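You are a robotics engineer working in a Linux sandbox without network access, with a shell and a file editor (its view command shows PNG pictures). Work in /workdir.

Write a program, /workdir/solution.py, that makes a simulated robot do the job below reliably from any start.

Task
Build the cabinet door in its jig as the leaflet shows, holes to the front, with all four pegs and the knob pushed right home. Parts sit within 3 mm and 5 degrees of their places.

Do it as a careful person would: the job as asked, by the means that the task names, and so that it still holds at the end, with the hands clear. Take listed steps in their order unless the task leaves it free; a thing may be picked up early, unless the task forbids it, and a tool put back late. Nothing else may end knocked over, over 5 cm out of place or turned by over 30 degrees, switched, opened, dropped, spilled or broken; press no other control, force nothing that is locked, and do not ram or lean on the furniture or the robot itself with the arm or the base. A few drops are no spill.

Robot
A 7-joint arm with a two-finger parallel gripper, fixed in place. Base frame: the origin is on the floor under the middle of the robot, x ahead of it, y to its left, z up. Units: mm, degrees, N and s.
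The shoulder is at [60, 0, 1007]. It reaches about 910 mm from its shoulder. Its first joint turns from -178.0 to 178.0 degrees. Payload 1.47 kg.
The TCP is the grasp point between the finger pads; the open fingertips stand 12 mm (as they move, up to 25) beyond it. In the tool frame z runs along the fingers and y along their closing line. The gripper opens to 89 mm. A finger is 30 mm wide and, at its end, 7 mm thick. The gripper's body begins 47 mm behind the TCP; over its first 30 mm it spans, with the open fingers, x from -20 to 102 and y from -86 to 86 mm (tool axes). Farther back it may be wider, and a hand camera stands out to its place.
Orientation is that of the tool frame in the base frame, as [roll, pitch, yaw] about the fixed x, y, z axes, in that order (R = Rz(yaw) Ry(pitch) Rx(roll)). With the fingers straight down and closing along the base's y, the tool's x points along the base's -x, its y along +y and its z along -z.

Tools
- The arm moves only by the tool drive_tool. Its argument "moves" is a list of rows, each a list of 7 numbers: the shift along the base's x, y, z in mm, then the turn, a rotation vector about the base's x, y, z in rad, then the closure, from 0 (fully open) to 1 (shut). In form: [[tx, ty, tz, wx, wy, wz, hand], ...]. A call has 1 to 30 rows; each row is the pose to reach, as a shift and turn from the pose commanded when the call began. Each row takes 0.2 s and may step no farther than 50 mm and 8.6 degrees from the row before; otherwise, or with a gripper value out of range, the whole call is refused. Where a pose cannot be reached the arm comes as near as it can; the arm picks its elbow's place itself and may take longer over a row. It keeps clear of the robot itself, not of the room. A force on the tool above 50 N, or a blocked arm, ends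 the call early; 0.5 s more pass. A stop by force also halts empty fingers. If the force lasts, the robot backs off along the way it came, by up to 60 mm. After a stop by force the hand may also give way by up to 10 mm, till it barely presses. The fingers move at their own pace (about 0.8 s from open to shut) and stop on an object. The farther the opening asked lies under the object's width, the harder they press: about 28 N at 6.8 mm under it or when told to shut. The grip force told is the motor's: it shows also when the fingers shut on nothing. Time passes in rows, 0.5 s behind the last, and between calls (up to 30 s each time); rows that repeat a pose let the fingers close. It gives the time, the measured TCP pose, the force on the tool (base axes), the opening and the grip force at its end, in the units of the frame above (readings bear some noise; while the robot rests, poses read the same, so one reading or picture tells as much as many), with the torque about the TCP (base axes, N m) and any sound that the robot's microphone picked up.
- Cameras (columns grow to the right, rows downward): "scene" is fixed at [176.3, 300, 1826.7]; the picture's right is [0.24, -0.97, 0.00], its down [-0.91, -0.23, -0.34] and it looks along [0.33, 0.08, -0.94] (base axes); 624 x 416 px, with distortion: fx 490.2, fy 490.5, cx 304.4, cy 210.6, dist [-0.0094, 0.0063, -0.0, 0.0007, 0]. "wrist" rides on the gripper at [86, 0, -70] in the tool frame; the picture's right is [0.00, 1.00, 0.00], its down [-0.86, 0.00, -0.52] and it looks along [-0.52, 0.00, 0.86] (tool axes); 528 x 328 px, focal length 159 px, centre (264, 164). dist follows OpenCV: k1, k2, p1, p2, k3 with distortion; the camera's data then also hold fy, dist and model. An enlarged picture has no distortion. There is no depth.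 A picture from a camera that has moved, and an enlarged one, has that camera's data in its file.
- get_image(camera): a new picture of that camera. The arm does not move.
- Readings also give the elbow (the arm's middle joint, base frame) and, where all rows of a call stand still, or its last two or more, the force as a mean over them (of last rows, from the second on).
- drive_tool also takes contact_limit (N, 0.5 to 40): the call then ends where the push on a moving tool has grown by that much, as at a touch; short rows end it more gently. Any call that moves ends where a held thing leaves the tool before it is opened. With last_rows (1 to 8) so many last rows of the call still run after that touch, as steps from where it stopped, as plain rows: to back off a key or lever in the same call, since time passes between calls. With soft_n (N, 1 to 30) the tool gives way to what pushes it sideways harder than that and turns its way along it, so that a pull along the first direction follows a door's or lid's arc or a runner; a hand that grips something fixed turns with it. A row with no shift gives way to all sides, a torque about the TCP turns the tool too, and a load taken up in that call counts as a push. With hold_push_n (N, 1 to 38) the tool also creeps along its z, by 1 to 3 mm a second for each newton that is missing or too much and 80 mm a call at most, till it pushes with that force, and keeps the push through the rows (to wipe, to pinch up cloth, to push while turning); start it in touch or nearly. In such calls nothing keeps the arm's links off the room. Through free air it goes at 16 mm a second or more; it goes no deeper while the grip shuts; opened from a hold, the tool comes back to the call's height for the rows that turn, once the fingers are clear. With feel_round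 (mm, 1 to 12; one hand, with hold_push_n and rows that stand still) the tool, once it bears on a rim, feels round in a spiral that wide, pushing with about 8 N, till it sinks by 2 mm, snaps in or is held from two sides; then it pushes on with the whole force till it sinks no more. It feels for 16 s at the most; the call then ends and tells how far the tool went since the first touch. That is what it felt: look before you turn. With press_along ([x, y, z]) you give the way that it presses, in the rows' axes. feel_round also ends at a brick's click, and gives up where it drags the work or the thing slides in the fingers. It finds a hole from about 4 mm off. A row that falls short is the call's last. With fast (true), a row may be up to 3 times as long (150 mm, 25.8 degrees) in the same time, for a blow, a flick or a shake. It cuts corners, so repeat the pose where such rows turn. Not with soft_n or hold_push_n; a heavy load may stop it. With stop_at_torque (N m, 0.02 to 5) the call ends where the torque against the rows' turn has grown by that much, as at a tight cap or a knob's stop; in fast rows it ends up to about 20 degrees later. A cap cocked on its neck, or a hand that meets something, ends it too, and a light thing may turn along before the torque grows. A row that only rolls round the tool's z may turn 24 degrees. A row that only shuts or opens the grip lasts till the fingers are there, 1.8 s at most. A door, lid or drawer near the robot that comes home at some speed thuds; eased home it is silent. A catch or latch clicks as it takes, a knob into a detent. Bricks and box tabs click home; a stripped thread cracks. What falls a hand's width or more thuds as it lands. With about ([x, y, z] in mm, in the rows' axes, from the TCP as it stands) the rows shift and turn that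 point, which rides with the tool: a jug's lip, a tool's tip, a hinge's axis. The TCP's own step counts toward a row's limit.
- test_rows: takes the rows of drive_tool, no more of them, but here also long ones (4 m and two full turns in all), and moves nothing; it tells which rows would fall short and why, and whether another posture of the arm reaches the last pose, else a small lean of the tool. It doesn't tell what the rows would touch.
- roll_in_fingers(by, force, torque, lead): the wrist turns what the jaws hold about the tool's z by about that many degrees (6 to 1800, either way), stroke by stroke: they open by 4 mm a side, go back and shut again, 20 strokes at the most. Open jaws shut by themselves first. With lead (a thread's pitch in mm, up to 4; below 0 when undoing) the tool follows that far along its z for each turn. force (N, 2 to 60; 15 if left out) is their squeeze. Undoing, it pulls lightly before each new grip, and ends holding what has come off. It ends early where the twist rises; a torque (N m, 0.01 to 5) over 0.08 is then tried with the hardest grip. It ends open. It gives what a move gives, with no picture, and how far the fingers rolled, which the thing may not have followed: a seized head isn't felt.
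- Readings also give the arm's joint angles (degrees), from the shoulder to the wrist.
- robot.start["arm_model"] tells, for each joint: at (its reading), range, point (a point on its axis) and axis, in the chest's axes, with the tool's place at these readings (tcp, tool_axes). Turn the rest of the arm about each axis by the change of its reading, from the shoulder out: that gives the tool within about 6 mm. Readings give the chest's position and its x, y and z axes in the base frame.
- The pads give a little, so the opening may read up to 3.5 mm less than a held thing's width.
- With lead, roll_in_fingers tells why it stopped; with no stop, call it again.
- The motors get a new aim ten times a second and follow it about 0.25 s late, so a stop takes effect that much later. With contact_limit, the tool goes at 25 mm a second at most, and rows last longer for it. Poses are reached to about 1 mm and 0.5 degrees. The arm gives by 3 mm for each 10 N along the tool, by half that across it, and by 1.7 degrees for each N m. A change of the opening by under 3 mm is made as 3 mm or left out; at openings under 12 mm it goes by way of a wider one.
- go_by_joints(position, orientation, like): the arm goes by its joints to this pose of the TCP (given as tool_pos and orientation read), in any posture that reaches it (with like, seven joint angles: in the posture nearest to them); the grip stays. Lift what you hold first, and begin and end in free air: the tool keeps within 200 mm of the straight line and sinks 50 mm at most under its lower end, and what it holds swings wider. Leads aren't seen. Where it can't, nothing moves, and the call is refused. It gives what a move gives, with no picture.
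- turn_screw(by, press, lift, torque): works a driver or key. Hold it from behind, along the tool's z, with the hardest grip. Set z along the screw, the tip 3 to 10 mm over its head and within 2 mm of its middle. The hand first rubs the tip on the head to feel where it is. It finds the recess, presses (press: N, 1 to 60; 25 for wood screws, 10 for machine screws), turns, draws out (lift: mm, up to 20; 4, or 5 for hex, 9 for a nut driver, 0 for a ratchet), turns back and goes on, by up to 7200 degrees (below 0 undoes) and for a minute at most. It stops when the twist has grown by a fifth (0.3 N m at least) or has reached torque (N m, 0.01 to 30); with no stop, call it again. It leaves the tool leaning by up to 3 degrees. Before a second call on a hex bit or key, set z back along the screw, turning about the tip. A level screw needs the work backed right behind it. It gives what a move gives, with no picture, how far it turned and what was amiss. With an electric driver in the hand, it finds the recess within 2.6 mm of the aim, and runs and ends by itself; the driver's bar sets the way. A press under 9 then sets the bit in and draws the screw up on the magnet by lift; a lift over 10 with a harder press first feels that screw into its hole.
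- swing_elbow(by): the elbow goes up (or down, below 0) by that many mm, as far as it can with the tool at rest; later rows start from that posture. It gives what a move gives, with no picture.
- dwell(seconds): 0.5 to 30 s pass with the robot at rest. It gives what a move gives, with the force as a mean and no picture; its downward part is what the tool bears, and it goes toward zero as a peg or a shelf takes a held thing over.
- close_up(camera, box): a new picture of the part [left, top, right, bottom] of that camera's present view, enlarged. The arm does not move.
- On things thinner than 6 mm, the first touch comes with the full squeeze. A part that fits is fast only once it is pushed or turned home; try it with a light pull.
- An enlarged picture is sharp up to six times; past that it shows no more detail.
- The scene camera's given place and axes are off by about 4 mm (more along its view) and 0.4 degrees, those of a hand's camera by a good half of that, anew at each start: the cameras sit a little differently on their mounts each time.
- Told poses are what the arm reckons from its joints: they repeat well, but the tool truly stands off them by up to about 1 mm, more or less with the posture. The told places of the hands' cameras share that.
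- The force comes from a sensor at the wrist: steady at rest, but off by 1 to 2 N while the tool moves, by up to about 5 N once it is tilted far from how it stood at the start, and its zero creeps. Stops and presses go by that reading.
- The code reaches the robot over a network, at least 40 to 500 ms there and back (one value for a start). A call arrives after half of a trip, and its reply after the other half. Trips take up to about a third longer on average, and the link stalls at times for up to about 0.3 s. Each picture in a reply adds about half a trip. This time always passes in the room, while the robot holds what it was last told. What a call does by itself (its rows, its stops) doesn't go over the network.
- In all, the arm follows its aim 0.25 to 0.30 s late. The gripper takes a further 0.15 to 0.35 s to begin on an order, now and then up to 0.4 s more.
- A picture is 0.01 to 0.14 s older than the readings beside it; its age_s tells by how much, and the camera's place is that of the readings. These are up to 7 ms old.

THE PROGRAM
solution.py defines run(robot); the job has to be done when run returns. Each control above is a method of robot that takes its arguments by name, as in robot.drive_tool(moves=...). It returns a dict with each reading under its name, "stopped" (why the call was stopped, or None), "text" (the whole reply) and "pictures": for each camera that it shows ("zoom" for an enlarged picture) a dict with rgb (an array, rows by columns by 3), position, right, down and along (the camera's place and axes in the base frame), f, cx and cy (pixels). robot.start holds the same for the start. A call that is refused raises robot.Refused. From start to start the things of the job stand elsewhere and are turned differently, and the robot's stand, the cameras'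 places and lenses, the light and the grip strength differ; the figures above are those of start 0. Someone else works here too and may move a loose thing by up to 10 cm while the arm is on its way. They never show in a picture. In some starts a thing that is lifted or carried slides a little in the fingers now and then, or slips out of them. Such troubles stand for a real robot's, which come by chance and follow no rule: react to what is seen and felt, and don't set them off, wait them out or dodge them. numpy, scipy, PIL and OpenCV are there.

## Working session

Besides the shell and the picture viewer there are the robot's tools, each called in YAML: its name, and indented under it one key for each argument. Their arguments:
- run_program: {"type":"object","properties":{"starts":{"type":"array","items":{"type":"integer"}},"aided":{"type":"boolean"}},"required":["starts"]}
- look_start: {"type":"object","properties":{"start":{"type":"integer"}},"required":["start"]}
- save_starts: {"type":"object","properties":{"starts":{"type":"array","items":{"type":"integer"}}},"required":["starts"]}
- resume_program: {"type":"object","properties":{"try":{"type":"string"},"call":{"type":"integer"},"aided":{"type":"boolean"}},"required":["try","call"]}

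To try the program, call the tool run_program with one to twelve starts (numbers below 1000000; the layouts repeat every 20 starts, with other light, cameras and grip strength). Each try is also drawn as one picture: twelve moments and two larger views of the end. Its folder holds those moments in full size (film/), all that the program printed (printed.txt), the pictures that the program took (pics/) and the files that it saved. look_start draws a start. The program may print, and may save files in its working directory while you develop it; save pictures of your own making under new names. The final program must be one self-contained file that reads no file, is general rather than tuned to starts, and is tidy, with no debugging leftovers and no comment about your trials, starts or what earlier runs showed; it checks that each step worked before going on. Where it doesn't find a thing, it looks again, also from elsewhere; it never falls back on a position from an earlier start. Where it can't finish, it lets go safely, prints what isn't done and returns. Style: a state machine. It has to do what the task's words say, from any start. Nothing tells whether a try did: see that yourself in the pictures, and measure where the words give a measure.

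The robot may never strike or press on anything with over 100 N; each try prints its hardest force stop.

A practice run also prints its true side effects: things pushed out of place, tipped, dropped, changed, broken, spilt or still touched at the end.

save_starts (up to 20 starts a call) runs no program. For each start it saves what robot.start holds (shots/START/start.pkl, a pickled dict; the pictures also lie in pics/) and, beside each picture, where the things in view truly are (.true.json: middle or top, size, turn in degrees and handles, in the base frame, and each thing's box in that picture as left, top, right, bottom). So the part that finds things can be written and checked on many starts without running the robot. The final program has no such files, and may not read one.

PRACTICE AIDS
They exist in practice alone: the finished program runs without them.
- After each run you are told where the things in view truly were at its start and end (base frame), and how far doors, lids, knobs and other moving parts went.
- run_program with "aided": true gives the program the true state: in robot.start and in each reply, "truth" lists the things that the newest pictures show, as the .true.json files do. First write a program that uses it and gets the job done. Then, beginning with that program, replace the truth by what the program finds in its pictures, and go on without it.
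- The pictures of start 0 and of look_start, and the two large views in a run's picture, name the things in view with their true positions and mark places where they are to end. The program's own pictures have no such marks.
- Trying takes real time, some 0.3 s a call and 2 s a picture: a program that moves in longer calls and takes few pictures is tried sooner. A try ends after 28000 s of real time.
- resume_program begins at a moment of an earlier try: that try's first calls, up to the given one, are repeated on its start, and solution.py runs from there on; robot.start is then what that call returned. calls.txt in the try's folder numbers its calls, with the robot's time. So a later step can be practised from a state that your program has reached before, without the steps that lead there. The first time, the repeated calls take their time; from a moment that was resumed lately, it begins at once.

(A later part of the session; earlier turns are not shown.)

```bash
cd /workdir && cat src/65_plan.py src/35_hand.py
```

```text
# ---------------------------------------------------------------------------
# Planning: which part to take, in which grip, and where to put it
# ---------------------------------------------------------------------------

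HOVER = 60.0        # how far behind a grip the hand stops to look
STAND_OFF = 7.0     # how far before an opening a part is lined up
SPARE_PLACES = list(itertools.product((100, 30, 0, -30, -100), (-110, -95, -125, -80, -140, -155)))   # before the jig
STILE_PLACES = [(0, -175), (0, -191)]       # more of them, for a stile only


@dataclass(eq=False)
class Berth:
    """A place for a part, and the way into it, in the axes of the thing that takes it."""

    host: Thing
    seat: np.ndarray
    way: np.ndarray
    mouth: float            # how far from the seat the part has to enter
    lead: np.ndarray        # from where it is brought before the mouth
    final: bool = False     # it is the part's place in the door
    early: float = 0.0      # how far before the seat the part may be let go

    def __post_init__(self):
        self.nominal = self.host.pose

    def pose(self, out=0.0):
        return self.host.pose @ shift(*(-out * self.way)) @ self.seat

    @property
    def inward(self):
        return self.host.pose[:3, :3] @ self.way

    @property
    def porch(self):
        return self.host.pose @ shift(*(self.lead - (self.mouth + STAND_OFF) * self.way)) @ self.seat

    @property
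    def give(self):
        """How far the host yields to a push."""
        return DOOR_GIVE * (self.seat[2, 3] - 70) * self.way[1]

    def proud(self, part):
        """How far a part is from being right in."""
        return (self.seat[:3, 3] - apply(inv(self.host.pose), part.place)) @ self.way

    def holds(self, part, slack=0.0):
        """Whether a part is in the mouth, or within `slack` mm of it."""
        return apart(part.pose, self.pose())[0] < self.mouth + slack


@dataclass(eq=False)
class Plan:
    part: Thing
    start: np.ndarray       # the part's pose, among those that its symmetry allows
    grip: Grip
    tipped: bool = False    # the grip tips the part into that pose
    berth: Berth = None
    gap: float = 0.0        # the opening with which the hand comes to the part
    means: str = 'grasp'    # or 'drag', or 'lever'

    def pick(self):
        return self.start @ self.grip.pose

    @property
    def hover(self):
        return self.pick @ shift(z=-HOVER)


def slant_cost(tool):
    """A hand is best that closes level and points down, or else away from the robot."""
    return 20 * (1 + tool[2, 2]) + 60 * abs(tool[2, 1]) + 20 * max(0, -tool[:2, 2] @ unit(tool[:2, 3]))


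def turning_cost(a, b):
    return 2 * (3 - np.sum(a[:3, :3] * b[:3, :3]))


def moving_cost(a, b):
    turning = turning_cost(a, b)
    return turning + 3 * (turning > 0.1) + np.linalg.norm((a - b)[:3, 3]) / 30


def cheapest(options, surcharge):
    """Of (cost, option) pairs, the one that costs least with its surcharge, or (inf, None)."""
    best = (np.inf, None)
    for cost, option in sorted(options, key=first):
        if cost >= best[0]:
            break
        cost += surcharge(option)
        if cost < best[0]:
            best = (cost, option)
    return best


class Planner:
    """Plans the next move of one of the leaflet's steps."""

    def __init__(self, arm, bench, step):
        self.arm, self.bench, self.step = arm, bench, step
        self.postures, self.openings, self.failed = {}, {}, []
        door = joined(bench.door, bench.jig.pose) if bench.door else copy.copy(bench.jig)
        self.home = Berth(door, step.seat, Y if step.kind.plug else -Z, step.kind.mouth, -50 * Y, final=True)
        self.homes = [self.home]
        if step.kind.shape is PANEL:        # if it can't be lifted over the rails' tenons, it may pass between them
            self.home.early = 24
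            self.homes.append(replace(self.home, mouth=118, early=18))
        if step.kind.shape is KNOB_STILE:   # with a finger under it, it can be set on the tenons' ends
            self.homes.append(replace(self.home, early=18))

    def posture(self, pose):
        """The cost of the easiest posture that reaches a pose, and the wrist's roll in it."""
        key = (*(pose[:3, :3] * 8).round().ravel(), *(pose[:3, 3] / 6).round())
        if key not in self.postures:
            kinematics, fixed = self.arm.kinematics, [self.bench.bounds, *self.bench.door]
            self.postures[key] = min([(cost, joints[6]) for cost, joints in kinematics.postures(pose)
                                      if Limbs(kinematics, joints).clearance(fixed, 16) > 15], default=(np.inf, 0))
        return self.postures[key]

    def strain(self, pose):
        """What it costs the arm to reach a pose; infinite if it can't."""
        return max(0.0, self.posture(pose)[0] - 15) / 2 + 2 * max(0.0, 10 - self.arm.kinematics.slack(pose))

    def opening(self, part, pose, grip, rooms=(16, 10, 5)):
        """The widest useful opening with which the hand gets to and from a part at a pose, or 0."""
        tool, others = pose @ grip.pose, self.bench.obstacles(but=part)
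        if tool[2, 2] > 0.1 or hand_at(tool, grip.width).clearance(others, 1) < 1:
            return 0
        things = others + [Thing(part.shape, pose)] * (part is not self.arm.held)
        for room in rooms:
            gap = max(grip.width + room, 13)
            if (all(hand_at(tool @ shift(z=-back), gap).clearance(things, 1) >= 1 for back in (0, 12, 30, HOVER))
                    and all(hand_at(tool, gap - less).clearance(others, 1) >= 1 for less in range(16, room, 16))):
                return gap
        return 0

    def barred(self, part, poses):
        """Whether another loose part is in a part's way at one of these poses."""
        others = [other for other in self.bench.loose if other is not part]
        return any(Thing(part.shape, pose).clearance(others, 0) < -2.5 for pose in poses)

    def shortfall(self, part, grip, berth):
        """How far before its seat a part must be let go, for want of room for the hand; infinite if too far."""
        outs = np.arange(0, berth.early + 1 + 8 * (part is self.arm.held), 3)
        return next((out for out in outs if self.opening(part, berth.pose(out), grip)), np.inf)

    def placing_cost(self, part, grip, berth):
        """What it costs to bring a part into a berth; infinite if the hand can't."""
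        before = berth.pose(berth.mouth + STAND_OFF) @ grip.pose
        cost = self.shortfall(part, grip, berth) if self.arm.kinematics.slack(before) > 0 else np.inf
        if cost < np.inf:
            cost += max(self.strain(berth.porch @ grip.pose), self.strain(before)) + 40 * (berth in self.homes[1:])
        beyond = [shift(z=25) @ before] + [before @ shift(z=-HOVER)] * (not berth.final)
        return cost + 16 * sum(cost < np.inf and self.strain(pose) == np.inf for pose in beyond)

    def spare_places(self, part, attitude):
        """(room, berth) for a part on the bench, the roomiest first."""
        berths = [Berth(copy.copy(self.bench.jig), shift(x, y) @ resting(part.shape, attitude), -Z, 0, 20 * Z)
                  for x, y in SPARE_PLACES + STILE_PLACES * (part.shape in STILES)]
        rooms = [Thing(part.shape, berth.pose()).clearance(self.bench.things(but=part), 45) for berth in berths]
        return sorted(zip(rooms, berths), key=lambda entry: -entry[0])

    def free_slots(self, part):
        rack, seats = self.bench.slots(part.shape)
        others = [thing for thing in self.bench.things(but=part) if thing is not rack]
        return [Berth(copy.copy(rack), seat @ yaw, -Z, 0 if part.shape is PEG else 28, 20 * Z)
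                for seat in seats for yaw in turns(Z, 2)
                if part.shape is not KNOB and Thing(part.shape, rack.pose @ seat).clearance(others, 5) >= 5]

    def ledges(self, part):
        """Berths with room for a finger under a part: the rails' empty rack, their tenons, or the jig's blocks."""
        if part.shape is not self.step.kind.shape or part.shape not in (PANEL, *STILES):
            return []
        if part.shape is PANEL:
            leaning = shift(0, 42, 34) @ turn(X, -30) @ shift(0, -48, 3) @ turn(Z, -90) @ turn(X, 90)
            return [Berth(copy.copy(self.bench.fixtures[RAIL_RACK]), shift(y=y) @ leaning, -Z, 0, 20 * Z)
                    for y in (-55, -15)]
        if self.bench.door:
            return [replace(self.homes[-1], seat=self.step.seat @ turn(Z, 180), final=False)]
        leaning = shift(0, 34.5, 80) @ turn(X, -12) @ shift(0, FACE, 22.5)
        return [Berth(copy.copy(self.bench.jig), leaning @ yaw, -Z, 0, 20 * Z) for yaw in turns(Z, 2)]

    def walls(self, part):
        """Berths for a flat panel against the sides of the racks and the jig that lie ahead of it, the nearest first.

        The host's origin is the pivot about which the panel can be raised there, and its y points into the wall."""
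        berths, flat = [], part.shape is PANEL and part.place[2] < BENCH_TOP + 6
        for shape, yaw in itertools.product((RAIL_RACK, PANEL_RACK, JIG), turns(Z, 4)) if flat else []:
            axes, low = self.bench.fixtures[shape].pose @ yaw, apply(inv(yaw), shape.corners).min(axis=0)
            x, y, _ = apply(inv(axes), part.place)
            for along in np.unique(np.clip(x + np.arange(-12, 13, 6), low[0] + 35, -low[0] - 35)):
                host = Thing(shape, axes @ shift(along, low[1] - 3, 3))
                if abs(along - x) < (low[1] - y - 30) / 3:
                    berths += [Berth(host, shift(y=3) @ turn(X, 90) @ resting(PANEL, edge), Y, 10, 0 * Y)
                               for edge in (UPRIGHT, turn(Y, 90))]
        return sorted(berths, key=lambda berth: apart(berth.pose(), part.pose)[0])

    def perches(self, part):
        """Groups of berths where a part can be set down for a new grip, the best first."""
        spare = [[berth for attitude in attitudes for room, berth in self.spare_places(part, attitude)[:2] if room > 6]
                 for attitudes in self.bench.kinds[part.shape].perches]
        yield spare.pop(0) if part.shape in STILES else self.free_slots(part)
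        yield from [self.ledges(part), *spare]

    def stances(self, part):
        """A part's pose; for an upright panel also that tipped toward the robot, as far as its slot lets it."""
        foot = shift(*part.place[:2], BENCH_TOP + 17) @ turned_like(self.bench.jig.pose)
        upright = part.shape is PANEL and abs(part.pose[2, 1]) < 0.025
        return [part.pose] + [foot @ turn(X, 3.5) @ inv(foot) @ part.pose] * bool(upright)

    def _best(self, parts, grips, berths, useful=lambda berth: True):
        """The cheapest plan that takes one of the parts to one of the useful berths, or None."""
        useful = functools.lru_cache(maxsize=None)(useful)
        scene = np.array([part.pose for part in self.bench.loose]).tobytes()
        seats = [(berth.pose(), berth) for berth in berths]
        slants = {grip: [(slant_cost(seat @ grip.pose), berth) for seat, berth in seats
                         if seat[2] @ grip.pose[:, 2] < 0.1] for grip in grips}
        least = {grip: min(map(first, options)) for grip, options in slants.items() if options}

        def berth_cost(part, grip, berth):
            cost = self.placing_cost(part, grip, berth) + turning_cost(berth.pose(), self.home.pose())
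            return cost if cost < np.inf and useful(berth) else np.inf

        @functools.lru_cache(maxsize=None)
        def placing(part, grip):
            return cheapest(slants[grip], lambda berth: berth_cost(part, grip, berth))

        def surcharge(plan):
            key = (scene, plan.start.tobytes(), plan.grip)
            if key not in self.openings:
                rooms = (36, 28, 22, 16) if plan.grip.skew else (24, 18) if plan.tipped else (16, 10, 5)
                self.openings[key] = self.arm.kinematics.slack(plan.pick) > 0 and self.opening(
                    plan.part, plan.part.pose, Grip(inv(plan.part.pose) @ plan.pick, plan.grip.width), rooms)
            plan.gap = self.openings[key]
            cost, plan.berth = placing(plan.part, plan.grip) if plan.gap else (np.inf, None)
            if plan.berth:
                roll = self.posture(plan.berth.porch @ plan.grip.pose)[1] - self.posture(plan.pick)[1]
                cost += abs(roll) / 30 + 2 * max(plan.grip.width + 16 - plan.gap, 0)
                cost += max(self.strain(plan.hover), self.strain(plan.pick)) - least[plan.grip]
            return cost

        parts = [part for part in parts if not self.barred(part, [shift(z=z) @ part.pose for z in range(6, 70, 4)])]
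        starts = [(part, pose @ symmetry, pose is not part.pose) for part in parts for pose in self.stances(part)
                  for symmetry in self.bench.kinds[part.shape].symmetries]
        plans = [Plan(part, start @ grip.tip, grip, tipped) for part, start, tipped in starts for grip in least
                 if start[2] @ grip.tip @ grip.pose[:, 2] < 0.1]
        return cheapest([(plan.grip.cost + least[plan.grip] + 8 * plan.tipped + slant_cost(plan.pick)
                          + moving_cost(self.arm.pose, plan.pick), plan) for plan in plans], surcharge)[1]

    def _homeward(self, parts, groups):
        """A plan to the door, else to a perch from which one leads on, among so many groups; or None."""
        way_in = [self.home.pose(out) for out in np.arange(0, self.home.mouth + 2 * STAND_OFF, 4)]
        plan = self._best([part for part in parts if not self.barred(part, way_in)], self.step.kind.grips, self.homes)
        for part in parts:
            for rank, berths in zip(range(0 if plan else groups), self.perches(part)):
                if plan := self._via(part, berths, lambda: self._homeward([part], rank)):
                    break
        return plan

    def _leads_on(self, part, berth, sequel):
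        """Whether a function finds a plan once a part has been put into a berth."""
        pose, part.pose = part.pose, berth.pose()
        self.bench.let_settle(part)
        plan, part.pose = sequel(), pose
        return plan is not None

    def _via(self, part, berths, sequel):
        """A plan that takes a part to one of the berths, such that a function then finds a plan; or None."""
        handles = self.bench.kinds[part.shape].handles
        return self._best([part], handles, berths, lambda berth: self._leads_on(part, berth, sequel))

    def _free(self, part, tool, gap):
        """Whether the hand that slides a part can stand at a pose."""
        return hand_at(tool, gap).clearance(self.bench.obstacles(but=part), 2) > 1.5 and self.strain(tool) < 60

    def _lever(self, part):
        """A plan that pushes a flat panel against a wall, where it can be levered upright and then taken; or None."""
        things = self.bench.things(but=part)
        for berth, symmetry, yaw in itertools.product(self.walls(part), HALF_TURNS, (0, 180)):
            start, pivot = shift(z=3) @ on_bench(part.pose @ symmetry @ inv(berth.seat)) @ berth.seat, berth.host.pose
            tool = pivot @ shift(0, 2 * berth.seat[1, 3] - 24, fingertip(FORK_GAP)) @ downward(yaw)
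            plan = Plan(part, start, Grip(inv(berth.pose()) @ tool, 0), berth=berth, gap=FORK_GAP, means='lever')
            path = [start @ nudge(share * six_of(inv(start) @ berth.pose())) for share in np.linspace(0, 1, 7)]
            tools = [plan.hover, *(path @ plan.grip.pose), *(levering(tool, pivot, angle) for angle in (30, 60, 90))]
            if (apart(part.pose @ symmetry, berth.pose())[1] < 46
                    and all(self._free(part, pose, FORK_GAP) for pose in tools)
                    and all(Thing(PANEL, pose).clearance(things, 0) > -2.5 for pose in path)
                    and self._leads_on(part, replace(berth, seat=turn(X, -90) @ berth.seat),
                                       lambda: self._homeward([part], 2))):
                return plan
        return None

    def _drags(self, part):
        """Plans that slide a part under the shut fingertips to where it has more room, the best first.

        A stile that stands top down is dragged across instead, which topples it."""
        jig, things = self.bench.jig.pose, self.bench.things(but=part)
        free = functools.partial(self._free, part, gap=0)

        def room(way):
            moved = Thing(part.shape, shift(*way) @ part.pose)
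            depths = apply(inv(jig), moved.corners)[:, 1]
            return moved.clearance(things, 30) - 3 * np.abs(depths - depths.clip(-200, 120)).max()

        def passable(way, tool):
            return all(room(share * way) > min(room(0 * way), 0) - 1.5 and free(shift(*share * way) @ tool)
                       for share in np.linspace(0, 1, 5))

        tops = [shift(*point + 200 * Z * (1 - share)) @ turned_like(jig)
                for point in (part.place, part.place - 12 * jig[:3, 1])
                if (share := part.entry(point + 200 * Z, [point])[0]) < 1]
        tools = [top @ on_fingertips(downward(yaw, tilt) @ turn(Z, roll)) for tilt in (0, 15, 30, 42, 55)
                 for top in tops for roll in (0, 90, -90) for yaw in (0, 90, -90, 180) if tilt or not roll]
        tools = [tool for tool in tools if free(tool) and free(tool @ shift(z=-HOVER))]
        ways = [far * (jig @ yaw)[:3, 0] for yaw in turns(Z, 8) for far in (15, 25, 40, 60, 90, 130)]
        gains = [(room(way) - room(0 * way) - np.linalg.norm(way) / 20, way) for way in ways]
        if part.shape in STILES and part.pose[2, 2] < -0.9:
            gains = [(np.inf, np.copysign(30, -120 - apply(inv(jig), part.place)[1]) * jig[:3, 1])]
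        for gain, way in sorted(gains, key=first, reverse=True):
            berth = Berth(copy.copy(self.bench.jig), inv(jig) @ shift(*way) @ part.pose, -Z, 0, 0 * Z)
            for tool in itertools.islice((tool for tool in tools if gain > 2 and passable(way, tool)), 1):
                yield Plan(part, part.pose, Grip(inv(part.pose) @ tool, 0), berth=berth, means='drag')

    def _onward(self, parts):
        """A plan that brings one of the parts nearer to the door, if need be by levering or dragging it; or None."""
        if plan := self._homeward(parts, 3) or next(filter(None, map(self._lever, parts)), None):
            return plan
        for part in parts:
            for plan in itertools.islice(self._drags(part), 4):
                if self._leads_on(part, plan.berth, lambda: self._homeward([part], 2) or self._lever(part)):
                    return plan
        return None

    def plan(self):
        """Bring a part of the step's kind nearer to the door, or else move a part that is in its way."""
        parts = self.bench.stock(self.step.kind)
        if plan := self._onward(parts):
            return plan
        seated = Thing(self.step.kind.shape, self.home.pose())
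        for other in self.bench.loose:
            if other.clearance([seated] + [part for part in parts if part is not other], 45) < 45:
                for berths in self.perches(other):
                    if plan := self._via(other, berths, lambda: self._onward(parts)):
                        return plan
        if plan := next(itertools.chain(*map(self._drags, parts)), None):
            return plan
        raise Trouble(f'there is no way to grip the {self.step.name}')

    def room_to_tip(self, plan):
        """The nearest pose at which a part that is gripped askew has room to tip straight."""
        arm, obstacles = self.arm, self.bench.obstacles(but=plan.part)
        lag = max(apply(plan.start @ inv(plan.grip.tip) - plan.start, plan.part.shape.corners), key=np.linalg.norm)
        ways = [lag * [share, share, 0] + rise * Z for share in (0, 0.4, 0.8, 1.2) for rise in range(10, 130, 10)]
        poses = [shift(*way) @ arm.aim for way in sorted(ways, key=np.linalg.norm)]
        return max(poses, key=lambda pose: arm.clearance(pose, obstacles, 5))

    def stops(self, porch):
        """The hand's poses on the way to a porch.

        The tray is near the bench's edge, so what is taken there goes behind it first; the knob is turned there."""
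        arm, part, tray = self.arm, self.arm.held, self.bench.fixtures[TRAY]
        x, y, _ = apply(inv(tray.pose), part.place)
        if not self.bench.kinds[part.shape].plug or x < -150 or y > 30:
            return []
        place = shift(*apply(tray.pose, [min(x, 0), 45, 80]))
        ends = [(arm.pose, arm.joints[6])]
        ends += [(porch @ arm.grip.pose, self.posture(porch @ arm.grip.pose)[1])] * (part.shape is KNOB)
        stops = [(place @ turned_like(tool @ arm.in_hand) @ arm.grip.pose, roll) for tool, roll in ends]
        return [stop for stop, roll in stops if self.strain(stop) < 15 and abs(self.posture(stop)[1] - roll) < 120
                and arm.clearance(stop, self.bench.obstacles(but=part), arm.ROOM) >= arm.ROOM]

    def plan_anew(self, failed):
        """For the part in the hand: a plan to a berth in place of a failed one, mostly for a new grip; or None."""
        arm, part = self.arm, self.arm.held
        grips = [Grip(symmetry @ arm.grip.pose, arm.gap) for symmetry in self.bench.kinds[part.shape].symmetries]
        untried = self.homes if failed.final and self.placing_cost(part, arm.grip, failed) == np.inf else []
        self.failed.append(failed.pose())
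        for berths in itertools.chain([untried], self.perches(part)) if len(self.failed) < 4 else []:
            berths = [berth for berth in berths
                      if berth.final or all(apart(berth.pose(), pose)[0] > 9 for pose in self.failed)]
            options = [(slant_cost(berth.pose() @ grip.pose), Plan(part, arm.pose @ inv(grip.pose), grip, berth=berth))
                       for grip in grips for berth in berths]
            if plan := cheapest(options, lambda plan: self.placing_cost(part, plan.grip, plan.berth))[1]:
                return plan
        return None


# ---------------------------------------------------------------------------
# The hand, in tool axes
# ---------------------------------------------------------------------------

FULL_GAP = 88.8
FORK_GAP = 40.0     # the opening with which both fingertips push an edge
LENS = [86, 0, -70]


def fingertip(gap):
    """How far the fingertips stand beyond the TCP: they swing on 55 mm links."""
    return np.sqrt(55 ** 2 - (gap / 2 - 8.9) ** 2) - 30.04


@functools.lru_cache(maxsize=None)
def hand_shape(gap):
    tip, pad = fingertip(gap), gap / 2
    solids = [Solid(np.vstack([box_corners(span(42), span(106), [-45]),
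                               box_corners(span(70), span(110), [-125])])),
              Solid(np.vstack([ring(44, z, 8)[:, [0, 2, 1]] for z in (-125, -300)])),
              Solid(np.vstack([box_corners([70, 111], span(38), [-60, -100]),
                               box_corners([36], span(20), [-125])])),
              box([-57, -30], span(36), [-116, -78])]
    for side in SIDES:
        solids += [box(span(31), [side * pad, side * (pad + 7)], [tip - 46, tip]),
                   box(span(18), [side * (pad + 7), side * (pad + 13)], [tip - 46, tip - 8]),
                   Solid(np.vstack([box_corners(span(30), [side * (pad + 4), side * (pad + 18)], [tip - 40]),
                                    box_corners(span(30), [side * 14, side * (0.6 * pad + 58)], [-62, -95])]))]
    return Shape(solids)


def hand_at(pose, gap):
    return Thing(hand_shape(round(gap)), pose)


def downward(yaw=0.0, tilt=0.0):
    """The hand pointing down with its camera toward -y, then tilted to point toward +y, then yawed."""
    return turn(Z, yaw) @ turn(X, tilt) @ frame(-Y, -X, -Z, [0, 0, 0])


def on_fingertips(attitude):
    """The shut hand in an attitude, with the lowest edge of its fingertips on the origin."""
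    return attitude @ shift(*np.sign(attitude[2, :2].round(3)) * [15, 7], -fingertip(0))


def levering(tool, pivot, angle):
    """The hand's pose once it has raised the edge at its fingertips about a pivot; it leans a little as it rises."""
    edge = pivot @ shift(*(apply(inv(pivot), tool[:3, 3]) + [0, 15, -fingertip(FORK_GAP)]))
    return pivot @ turn(X, -angle) @ inv(pivot) @ edge @ turn(X, 1.2 * angle) @ inv(edge) @ tool
```

```bash
cd /workdir && cat src/50_arm.py && cat tools/lev.py tools/fcases.py tools/msome.sh dev/flatp.py; cat /tmp/r.py
```

```text
# ---------------------------------------------------------------------------
# Moving and looking
# ---------------------------------------------------------------------------

class Trouble(Exception):
    """A step did not work."""


class Slip(Trouble):
    """What the fingers held has left them."""


class NoWay(Trouble):
    """The hand can't get to a pose."""


class Limbs:
    """The arm in a posture, as a string of balls."""

    RADIUS = 62.0

    def __init__(self, kinematics, joints):
        self.tool, points, axes = kinematics.forward(joints)
        forearm = points[4] - np.array([[300, 0], [170, 0], [70, 55], [0, 55]]) @ axes[4:6]
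        knees = [points[1], points[3], *forearm, apply(self.tool, [0, 0, -270])]
        self.allowed = kinematics.allows(joints, points)
        self.centres = np.vstack([np.linspace(a, b, 4, endpoint=False) for a, b in zip(knees[1:], knees)])

    def clearance(self, things, enough):
        return min(thing.shape.distance(apply(inv(thing.pose), self.centres), enough + self.RADIUS)
                   for thing in things) - self.RADIUS


class Arm:
    """The robot's moves. `aim` is the pose commanded, `pose` the pose measured."""

    ROOM = 14.0         # the clearance kept on long ways
    STIFFNESS = 2.0     # N a mm, about
    CLUTTER = patch(shift(z=BENCH_TOP + 45), span(4000), span(4000))       # what may lie about unknown
    # Postures on the way: how much of the first joint's and of the others' turns is done, and how far it is raised.
    DETOURS = [None, (0.5, 0.5, 12), (0, 1, 0), (1, 0, 0), (0, 0.5, 20), (1, 0.5, 20)]

    def __init__(self, robot):
        self.robot, self.kinematics = robot, Kinematics(robot.start)
        self.held = None        # the thing in the fingers
        self.in_hand = None     # its pose in tool axes
        self.snapped = False    # a snap has been heard
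        self._note(robot.start)
        self.aim, self.closure = self.pose, 0.0
        self.readings = 1       # on how many readings the aim rests

    @property
    def grip(self):
        return Grip(inv(self.in_hand), self.gap)

    def call(self, control, **arguments):
        try:
            return getattr(self.robot, control)(**arguments)
        except self.robot.Refused as refusal:
            raise Trouble(f'{control} was refused: {refusal}') from None

    def _note(self, reply):
        self.pose = shift(*reply['tool_pos'])
        self.pose[:3, :3] = Rotation.from_euler('xyz', reply['orientation'], degrees=True).as_matrix()
        self.joints, self.force = np.array(reply['joint angles']), np.array(reply['ft_force'])
        self.gap = reply['finger_gap']
        if self.held:
            self.held.pose = self.pose @ self.in_hand

    def _arrive(self, reply, goal):
        """Take in a move's reply; tell whether the move ran to its end."""
        self._note(reply)
        self.snapped |= 'snap' in reply['text']
        touched = 'as much as was asked' in (reply['stopped'] or '')
        if self.held and (self.gap < 2 or 'left the tool' in reply['text']):
            self.aim, self.readings, self.held = self.pose, 0, None
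            raise Slip('the part has left the fingers')
        if touched:
            way = six_of(inv(self.aim) @ goal)
            share = six_of(inv(self.aim) @ self.pose)[:3] @ way[:3] / max(way[:3] @ way[:3], 1.0)
            self.aim, self.readings = self.aim @ nudge(share * way), 0
        elif reply['stopped'] or 'out of reach' in reply['text']:
            self.aim, self.readings = self.pose, 0
            raise Trouble(reply['stopped']) if reply['stopped'] else NoWay('a pose is out of reach')
        else:
            self.aim = goal
        return not touched

    def rest(self):
        """Take the aim, which shifts when the hand gives way to a touch, from how the tool stands in free air."""
        self.readings = min(self.readings + 1, 6)
        self.aim = self.aim @ nudge(six_of(inv(self.aim) @ self.pose) / self.readings)

    def follow(self, poses, limit=None):
        """Go through poses, one a row; False if a touch of `limit` N ended the move."""
        options = {'contact_limit': float(limit)} if limit else {}
        for some in np.array_split(poses, 1 + len(poses) // 25):
            rows = [[*(pose - self.aim)[:3, 3].tolist(), *np.radians(six_of(pose @ inv(self.aim))[3:]).tolist(),
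                     self.closure] for pose in some]
            if not self._arrive(self.call('drive_tool', moves=rows, **options), some[-1]):
                return False
        return True

    def drive(self, goal, pace=25.0, limit=None):
        """Go straight to a pose at `pace` mm a row."""
        distance, angle = apart(self.aim, goal)
        shares = np.linspace(0, 1, 2 + int(max(distance / pace, angle / 6)))[1:]
        return self.follow([self.aim @ nudge(share * six_of(inv(self.aim) @ goal)) for share in shares], limit)

    def shove(self, way, force, far, idle):
        """Push on by up to `far` mm till a force is felt, keeping to the line while the arm bends; then ease off.

        `idle` is the force read in free air. Tells whether the force was reached."""
        start, attitude, pushed = self.pose[:3, 3], turned_like(self.aim), False
        for _ in range(int(far / 2 + force)):
            gone, felt = self.pose[:3, 3] - start, self.force - idle
            pushed = -felt @ way >= force
            if pushed or gone @ way > far:
                break
            aside = np.cross(way, np.cross(0.8 * (felt / self.STIFFNESS - gone), way)).clip(-1.5, 1.5)
            ahead = np.clip((force + felt @ way) / self.STIFFNESS, 1.5, 3)
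            self.drive(shift(*(aside + ahead * way)) @ self.aim)
        self.drive(shift(*self.pose[:3, 3]) @ attitude, 5)
        return pushed

    def swing(self, first, last, straight):
        """Go from one stop (pose, joints) to the next, so that the joints come to stand as it says."""
        misses = [six_of(inv(self.kinematics.forward(joints)[0]) @ pose) for pose, joints in (first, last)]
        way = np.hstack([list(self.kinematics.way(first[1], last[1], 40, straight)), np.linspace(*misses, 40)])

        def poses(way):
            return [self.kinematics.forward(point[:7])[0] @ nudge(point[7:]) for point in way]

        rows = np.cumsum([0] + [max(np.divide(apart(a, b), [40, 7])) for a, b in itertools.pairwise(poses(way))])
        even = np.linspace(0, rows[-1], 2 + int(rows[-1]))[1:]
        self.follow(poses(np.transpose([np.interp(even, rows, column) for column in way.T])))

    def set_gap(self, gap):
        closure = float(np.clip(1 - gap / FULL_GAP, 0, 1))
        if closure != self.closure:
            self.closure = closure
            self.drive(self.aim)

    def narrow(self, gap, things):
        """Narrow the empty fingers, once they are clear of what may stand between them."""
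        def clear(pose):
            return hand_at(pose, gap).clearance(things, 8) >= 8

        if not clear(self.aim):
            self.drive(next(filter(clear, map(first, self._exits(self.aim, self.joints, things))), self.aim))
        self.set_gap(gap)

    def clearance(self, pose, things, enough):
        """The clearance of the hand and of what it holds at a pose, up to `enough`."""
        enough = hand_at(pose, self.gap).clearance(things, enough)
        return Thing(self.held.shape, pose @ self.in_hand).clearance(things, enough) if self.held else enough

    def _roomy(self, pose, things):
        """Whether the hand is well clear at a pose, and what it holds would be clear after sliding down."""
        return (self.clearance(pose, [self.CLUTTER, *things], self.ROOM) >= self.ROOM
                and not (self.held and self.clearance(shift(z=-25) @ pose, things, 0) < 0))

    def _exits(self, pose, joints, things):
        """The roomy stops (pose, joints) at a pose, straight above it, and above it toward the robot."""
        stops, least = [(pose, joints)], self.clearance(pose, things, 0.5) - 0.5
        for way in (Z, Z - 0.6 * unit(pose[:3, 3] * [1, 1, 0])):
            raised = joints
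            for rise in (25, 50, 85, 125, 170, 220, 280):
                above = shift(*(rise * way)) @ pose
                raised = self.kinematics.solve(above, raised, relax=False)
                if raised is None or self.clearance(above, things, 0) < least:
                    break
                stops.append((above, raised))
            else:
                break
        return [stop for stop in stops if self._roomy(stop[0], things)]

    def _swings_freely(self, first, last, straight, things):
        count = 3 + int(np.abs((last - first) * [3, 3, 2, 2, 1.5, 1.5, 1]).max() / 6)
        path = (Limbs(self.kinematics, joints) for joints in self.kinematics.way(first, last, count, straight))
        return all((limbs.allowed or not straight) and self._roomy(limbs.tool, things)
                   and limbs.clearance(things, self.ROOM) > self.ROOM - 0.1 for limbs in path)

    def _route(self, goal, things):
        """A free way to a pose: its stops (over its start, perhaps a detour, over its end), and if it is straight.

        What is held goes straight if it can, so as to stay over the bench."""
        ups = self._exits(self.aim, self.joints, things)
        postures = sorted(self.kinematics.postures(goal),
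                          key=lambda entry: entry[0] + np.abs(entry[1] - self.joints).max() / (30 if self.held else 70))
        for _, posture in postures:
            downs = self._exits(goal, posture, things)
            pairs = sorted(itertools.product(ups, downs), key=lambda pair: pair[0][0][2, 3] + pair[1][0][2, 3])
            manners = [(None, True)] * bool(self.held) + [(detour, False) for detour in self.DETOURS]
            for (detour, straight), (up, down) in itertools.product(manners, pairs):
                stops = [up, down]
                if detour:
                    slewed, bent, raised = detour
                    between = up[1] + np.r_[slewed, [bent] * 6] * (down[1] - up[1]) - raised * np.eye(7)[1]
                    stops.insert(1, (self.kinematics.forward(between)[0], between))
                if all(self._swings_freely(a[1], b[1], straight, things) for a, b in zip(stops, stops[1:])):
                    return stops, straight
        raise NoWay('there is no free way' if postures else 'a pose is out of reach')

    def _untangle(self):
        """If the shoulder has drifted till it stands turned round, turn it back, with the hand high over all things."""
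        bearing = heading(self.pose[:3, 3])
        if self.held or abs(self.joints[0] - bearing) + abs(self.joints[2]) < 225:
            return
        posture = [float(bearing), 0, 0, 88, 0, 92, 0]
        high = self.kinematics.forward(posture)[0]
        with contextlib.suppress(NoWay):
            self.drive(shift(z=(high - self.aim)[2, 3]) @ self.aim @ turn(Z, -self.joints[6] / 10), limit=12)
        if (high - self.pose)[2, 3] < 70:
            angles = Rotation.from_matrix(high[:3, :3]).as_euler('xyz', degrees=True).tolist()
            reply = self.call('go_by_joints', position=high[:3, 3].tolist(), orientation=angles, like=posture)
            self._arrive(reply, high)

    def travel(self, goal, things):
        """Go to a pose through free air: up, across and down, as low as things allow."""
        self._untangle()
        self.rest()
        stops, straight = self._route(goal, things)
        if apart(self.aim, stops[0][0])[0] > 1:
            self.drive(stops[0][0])
        for first, last in zip(stops, stops[1:]):
            self.swing(first, last, straight)
        planned, present = (self.kinematics.forward(joints)[1][3] for joints in (stops[-1][1], self.joints))
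        if np.linalg.norm(planned - present) > 50 and present[2] < planned[2]:
            with contextlib.suppress(NoWay):
                self._arrive(self.call('swing_elbow', by=float(planned[2] - present[2] + 10)), self.aim)
        self.rest()
        if apart(self.aim, goal)[0] > 2:
            self.drive(goal, 15)
            self.rest()


class Eyes:
    def __init__(self, robot, arm):
        self.arm = arm
        self.mounts = {'wrist': Mount(sees_arm=False), 'scene': Mount(sees_arm=True)}
        self.whole = {name: View(robot.start['pictures'][name], mount) for name, mount in self.mounts.items()}
        self.on_hand = inv(arm.pose) @ self.whole['wrist'].told
        self.calm = arm.pose    # where the arm is known to have come to rest

    def look(self, camera, points, border=8.0):
        """An enlarged picture of these points and `border` mm round them."""
        arm, whole = self.arm, self.whole[camera]
        if self.calm is not arm.pose:       # a picture is a little old, and might show the end of the last move
            time.sleep(0.3)
            self.calm = arm.pose
        if camera == 'wrist':
            whole.told = arm.pose @ self.on_hand
        pixels, depth = whole.project(np.asarray(points, float))
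        room = border * whole.focal[0] / np.maximum(depth[:, None], 50)
        low = (pixels - room).min(axis=0).clip(0, whole.size)
        high = (pixels + room).max(axis=0).clip(0, whole.size)
        half = whole.size / 2 * np.clip(((high - low) / whole.size).max(), 1 / 6, 0.99)
        middle = np.clip((low + high) / 2, half, whole.size - half)
        frame_box = np.r_[middle - half, middle + half].round().astype(int).tolist()
        picture = arm.call('close_up', camera=camera, box=frame_box)['pictures']['zoom']
        return View(picture, self.mounts[camera], hand_at(arm.pose, arm.gap))


# lev.py L,x,y,yaw .. : why levers are refused for a flat panel
import sys
A=sys.argv[1:]; sys.argv=sys.argv[:1]
exec(open('/workdir/tools/monte.py').read())
for a in A:
    b,st,part,J,s=setup('f',int(a)); P=Planner(b.arm,b.bench,st); p=inv(J)@part.pose
    print('case',a,'L%d'%s,p[:3,3].round(),'long axis %.0f'%heading(p[:3,2]),'stile',six_of(inv(J)@b.bench.stock(b.steps[6].kind)[0].pose).round()[[0,1,5]])
    things=b.bench.things(but=part)
    for berth,symmetry,yaw in itertools.product(P.walls(part),HALF_TURNS,(0,180)):
        start,pivot=part.pose@symmetry,berth.host.pose
        if apart(start,berth.pose())[1]>=46 or berth.host.shape is JIG: continue
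        tool=pivot@shift(0,2*berth.seat[1,3]-24,fingertip(FORK_GAP))@downward(yaw)
        plan=Plan(part,start,Grip(inv(berth.pose())@tool,0),berth=berth,gap=FORK_GAP,means='lever')
        path=[start@nudge(share*six_of(inv(start)@berth.pose())) for share in np.linspace(0,1,7)]
        tools=[plan.hover,*(path@plan.grip.pose),*(levering(tool,pivot,angle) for angle in (30,60,90))]
        print('  ',(inv(J)@berth.pose())[:2,3].round(),yaw,'hand',[round(hand_at(t,FORK_GAP).clearance(b.bench.obstacles(part),9)) for t in tools],'strain %.0f'%max(map(P.strain,tools)),'panel',[round(Thing(PANEL,q).clearance(things,0)) for q in path])
# collect real panel landings (layout, step index, pose, knob stile pose, other panel) from the logs -> data/fcases.pkl
import glob,re,pickle
C=[]
for f in sorted(glob.glob('runs/0*/log.txt')):
    if f<'runs/026': continue
    s=int(f.split('start')[1].split('/')[0])%20; ks=None; want=False; st=''
    for l in open(f):
        if l.startswith('== '): st=' '.join(l.split('cpu')[0].split()[2:])
        if ('TROUBLE the part has left' in l or 'own release' in l) and 'panel' in st: want=True
        m=re.match(r'  found (\w+) [\d.]+ \[([^\]]*)\] err',l)
        if m:
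            v=[float(x) for x in m.group(2).split()]
            if m.group(1)=='KNOB_STILE': ks=v
            if m.group(1)=='PANEL' and want and not (abs(v[0]-260)<4 and abs(v[2]-69)<3): C.append((s,4+('right' in st),v,ks,f.split('/')[1])); want=False
        if l.startswith('== grasp'): want=False
pickle.dump(C,open('data/fcases.pkl','wb')); print(len(C))
# msome.sh OUT k1 k2 .. (like p8 n3)
cd /workdir; export OMP_NUM_THREADS=1; o=$1; shift; : > $o
for c in "$@"; do echo $c | sed 's/^./& /'; done | xargs -P2 -L1 timeout ${T:-200} python3 tools/monte.py >> $o 2>&1
sed 's/  */ /g; s/\. / /g; s/\[ /[/g; s/\.\]/]/g; s/ \]/]/g; s/approach: there is //; s/ the [a-z ]*$//; s/ x \[.*\] low/ low/' $o | cut -c1-170
# ======================= dev: lay each panel flat on the bench by an own release; stop after the knob stile ==========
_F = {'rng': None, 'todo': {4, 5}}
_carry = Builder.carry
@functools.wraps(_carry)
def carry(self):
    arm = self.arm
    if _F['rng'] is None:
        _F['rng'] = np.random.default_rng(int(np.asarray(arm.robot.start['pictures']['scene']['rgb']).sum()) % 100000)
    rng = _F['rng']; k = self.steps.index(self.step)
    if k == 5 and _F['todo'] and arm.held.shape is PANEL and self.plan.berth.final:
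        n = _F['todo'].pop()
        J = self.bench.jig.pose; part = arm.held
        stile = apply(inv(J), self.bench.stock(self.steps[6].kind)[0].place)[1]
        for _ in range(60):
            mode = rng.choice(['x', 'x', 'x', 'right'] + ['y'] * 9 * int(stile < -178))
            foot = {'x': shift(rng.uniform(-40, 80), -95) @ turn(Z, rng.choice([-90, 90]) + rng.normal() * 10),
                    'right': shift(rng.uniform(335, 380), rng.uniform(-40, 20)) @ turn(Z, 90 + rng.normal() * 25),
                    'y': shift(rng.uniform(-80, 100), -46)}[mode]
            goal = J @ foot @ turn(X, 30) @ shift(z=68)
            goal = min((goal @ flip for flip in turns(Z, 2)), key=lambda g: self.planner.strain(g @ inv(arm.in_hand)))
            if arm.clearance(goal @ inv(arm.in_hand), self.bench.obstacles(part), 2) < 1 or hand_at(goal @ inv(arm.in_hand), 40).clearance(self.bench.obstacles(part), 5) < 5: continue
            try: self.go(goal @ inv(arm.in_hand))
            except NoWay: continue
            log('** own release of', self.step.name, 'at', apply(inv(_J()), part.place).round(), mode)
            arm.held = None
            arm.set_gap(30); arm.drive(arm.aim @ shift(z=-50))
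            raise Slip('own release')
    return _carry(self)
Builder.carry = carry
_choose = Builder.choose
@functools.wraps(_choose)
def choose(self):
    return None if self.steps[6].part else _choose(self)
Builder.choose = choose
exec(open('/workdir/tools/replay.py').read())
g,b=upto('044_start368',int(sys.argv[1])); globals().update(g)
P=b.planner; part=b.bench.stock(b.step.kind)[0]; J=b.bench.jig.pose
print([six_of(inv(J)@t.pose).round(1) for t in [*b.bench.fixtures.values(),part]],b.arm.held)
exec('if 1:\n'+open('/workdir/tools/lev.py').read().split("[[0,1,5]])\n")[1])
t=time.time(); print(P._lever(part) is not None,time.time()-t)
```

```bash
cd /workdir && ls runs | tail -5; cat tools/replay.py; grep -n "== lever" runs/045_start*/log.txt; cat dev/trace.py
```

```text
044_start377
045_start361
045_start368
045_start373
045_start377
# upto(run, n): replay a run's record with the run's own source up to call n; returns (globals, builder)
exec(open('/workdir/tools/data.py').read())
def upto(run,n):
    src=open(f'/workdir/runs/{run}/solution.py').read()
    import os,tempfile; os.chdir(tempfile.mkdtemp())
    g={'__name__':'__main__'}; exec(compile(src,'old','exec'),g)
    r=Replay(run); r.calls=r.calls[:n]; b=g['Builder'](r)
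    plan=g['Planner'].plan
    def stop(self):
        if r.k>=n: raise EndOfRecord()
        return plan(self)
    g['Planner'].plan=stop
    try: b.run()
    except EndOfRecord: pass
    g['Planner'].plan=plan
    return g,b
runs/045_start361/log.txt:346:== lever right panel cpu 97 
runs/045_start361/log.txt:359:== lever right panel cpu 101 
runs/045_start368/log.txt:292:== lever right panel cpu 74 
runs/045_start368/log.txt:306:== lever right panel cpu 77 
runs/045_start368/log.txt:412:== lever right panel cpu 106 
runs/045_start368/log.txt:425:== lever right panel cpu 108 
runs/045_start373/log.txt:328:== lever right panel cpu 105 
runs/045_start373/log.txt:342:== lever right panel cpu 117 
runs/045_start373/log.txt:406:== lever right panel cpu 153 
runs/045_start373/log.txt:496:== lever right panel cpu 207 
runs/045_start373/log.txt:509:== lever right panel cpu 220 
runs/045_start373/log.txt:558:== lever right panel cpu 249 
runs/045_start373/log.txt:619:== lever right panel cpu 288 
# ======================= dev tracing (not part of the program) =======================
import pickle, time, traceback, sys, re
np.set_printoptions(precision=2, suppress=True, linewidth=200)
_RECS = [open('rec0.pkl', 'wb')]; _LOG = open('log.txt', 'w'); _B = [None]; _N = [0]; _CALLS = [0]; _TRUTH = [None]; _NOW = []; _VIEWS = []
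NAMES = {id(v): k for k, v in list(globals().items()) if isinstance(v, Shape)}
TRUE_NAMES = {'HINGE_STILE': 'hinge stile', 'KNOB_STILE': 'knob stile', 'END_RAIL': 'end rail', 'MIDDLE_RAIL': 'middle rail', 'PANEL': 'door panel', 'PEG': 'square peg', 'KNOB': 'wooden knob'}
def _dump(x):
    if _RECS[-1].tell() > 33e6: _RECS.append(open('rec%d.pkl' % len(_RECS), 'wb'))
    pickle.dump(x, _RECS[-1]); _RECS[-1].flush()
def log(*a):
    print(*a, file=_LOG); _LOG.flush()
def _J():
    b = _B[0]
    return b.bench.jig.pose if b and b.bench else np.eye(4)
def _name(t):
    return NAMES.get(id(getattr(t, 'shape', None)), 'door')
def _truth(r):
    if r.get('truth'):
        J = _J(); old = _TRUTH[0] or set()
        now = {'%s %s y%.0f t%.0f' % (t['name'], apply(inv(J), t['centre']).round(1), (t['yaw'] - heading(J[:3, 0]) + 180) % 360 - 180, t.get('tilt', -1)) for t in r['truth'] if 'centre' in t}
        for s in sorted(now - old): log('      TRUE', s)
        _TRUTH[0] = old | now
        _NOW.extend(t for t in r['truth'] if 'centre' in t)
def _err(part):
    c = [(part.place - t['centre']) @ _J()[:3, :3] for t in _NOW if t['name'] == TRUE_NAMES.get(_name(part))]
    if not c: return 'err ?'
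    e = min(c, key=np.linalg.norm)
    return ('ERR %s' if np.linalg.norm(e) > 2.5 else 'err %s') % e.round(1)
_call = Arm.call
def call(self, control, **a):
    _CALLS[0] += 1
    r = _call(self, control, **a)
    J = _J()
    _dump((control, a, r if control == 'close_up' else {k: v for k, v in r.items() if k != 'pictures'}))
    if 'tool_pos' in r and control not in ('close_up', 'get_image'):
        extra = ''; del _NOW[:]; del _VIEWS[:]
        if control == 'drive_tool':
            m = np.array(a['moves'][-1]); extra = 'n%d %s r%.0f %s' % (len(a['moves']), (m[:3] @ J[:3, :3]).round(1), np.degrees(np.linalg.norm(m[3:6])), {k: v for k, v in a.items() if k != 'moves'} or '')
        known = ('time', 'tool_pos', 'orientation', 'ft_force', 'moment', 'finger_gap', 'gripper_force', 'joint angles', 'elbow', 'chest', 'mean', 'joints allow')
        text = ' / '.join(l for l in r['text'].splitlines() if not l.startswith(known))
        text = re.sub('the force on the tool changed by as much as was asked[^/]*', 'touch ', text)
        log('   #%d t%.0f' % (_CALLS[0], r['time']), control[:5], extra, '->', apply(inv(J), r['tool_pos']).round(1), 'F', (np.array(r['ft_force']) @ J[:3, :3]).round().astype(int), 'gap', r['finger_gap'], text[:260], np.round(r['joint angles']).astype(int) if control != 'drive_tool' or 'reach' in text else '')
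    _truth(r)
    return r
Arm.call = call
_look = Eyes.look
def look(self, *a, **k):
    _VIEWS.append(_look(self, *a, **k)); return _VIEWS[-1]
Eyes.look = look
def _draw(views, traced, things):
    _N[0] += 1
    ims = [overlay(v, traced, things) for v in views[:4]]
    h = max(i.shape[0] for i in ims)
    cv2.imwrite('m%03d.jpg' % _N[0], np.hstack([np.pad(i, ((0, h - i.shape[0]), (0, 0), (0, 0))) for i in ims]), [1, 92])
def _moved(u, p):
    J = _J()
    return '%s at %s d %s %s' % (_name(u), apply(inv(J), u.place).round(1), ((u.place - p[:3, 3]) @ J[:3, :3]).round(1), (six_of(u.pose @ inv(p))[3:] @ J[:3, :3]).round(1))
_sight = Builder.sight
def sight(self, part, *a, **k):
    p = part.pose; del _VIEWS[:]
    s = _sight(self, part, *a, **k); host = self.plan.berth.host
    _draw(_VIEWS, [part, host], [host] + [t for t in self.bench.things() if t not in self.bench.door and t.shape is not host.shape])
    log('  M%03d sight %.2f' % (_N[0], s), _moved(part, p), _err(part), 'host', six_of(inv(self.plan.berth.nominal) @ host.pose).round(1), 'proud %.1f' % self.plan.berth.proud(part))
    return s
Builder.sight = sight
_confirm = Bench.confirm
def confirm(self, views, part):
    p = part.pose; del _RATED[:]
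    s = _confirm(self, views, part)
    _draw(views, [part], self.things())
    log('  M%03d confirm' % _N[0], s, ' '.join(_RATED), _moved(part, p), _err(part))
    return s
Bench.confirm = confirm
_RATED = []
_examine = Swarm.examine
def examine(self, pose, level, **k):
    r, t = _examine(self, pose, level, **k); t.r = r; _RATED.append('%.0f%s' % (100 * r, '' if level else '/')); return r, t
Swarm.examine = examine
_take = Bench.take_stock
def take_stock(self, views, doubted):
    old = self.loose[:]
    _take(self, views, doubted)
    _draw([views[k] for k in (0, -3, -5, -2)], self.things(), self.things())
    log('  M%03d stock' % _N[0], len(self.loose), 'mounts', [six_of(m.pose).round(1) for m in _B[0].eyes.mounts.values()], 'MISSING %s' % [NAMES[id(k.shape)] for k in self.kinds.values() if self.missing(k)] if len(self.loose) + len(self.door) < 12 else '')
    for part in self.loose:
        if part not in old or 'ERR' in _err(part): log('  found' if part not in old else '  kept', _name(part), '%.2f' % part.r, six_of(inv(_J()) @ part.pose).round(), _err(part))
Bench.take_stock = take_stock
_init = Builder.__init__
def init(self, robot):
    _init(self, robot); _B[0] = self; _dump(robot.start)
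Builder.__init__ = init
def _wrap(name):
    f = getattr(Builder, name)
    @functools.wraps(f)
    def g(self, *a, **k):
        log('==', name, self.step.name if self.step else '', 'cpu %.0f' % time.process_time(),
            'grip w%d c%.0f gap %d %s %s' % (self.plan.grip.width, self.plan.grip.cost, self.plan.gap, (inv(_J()) @ self.plan.pick)[:3, 2].round(2), 'HOME' if self.plan.berth.final else 'perch') if name == 'grasp' else '')
        try: return f(self, *a, **k)
        except Trouble as t:
            log('!! TROUBLE', t); raise
        except Exception:
            log('!! CRASH', traceback.format_exc()); raise
    setattr(Builder, name, g)
for _n in 'find_jig calibrate survey approach grasp fit press check inspect recover finish give_up look_around carry release drag lever let_go feel_seated trace_slip'.split():
    if hasattr(Builder, _n): _wrap(_n)
```

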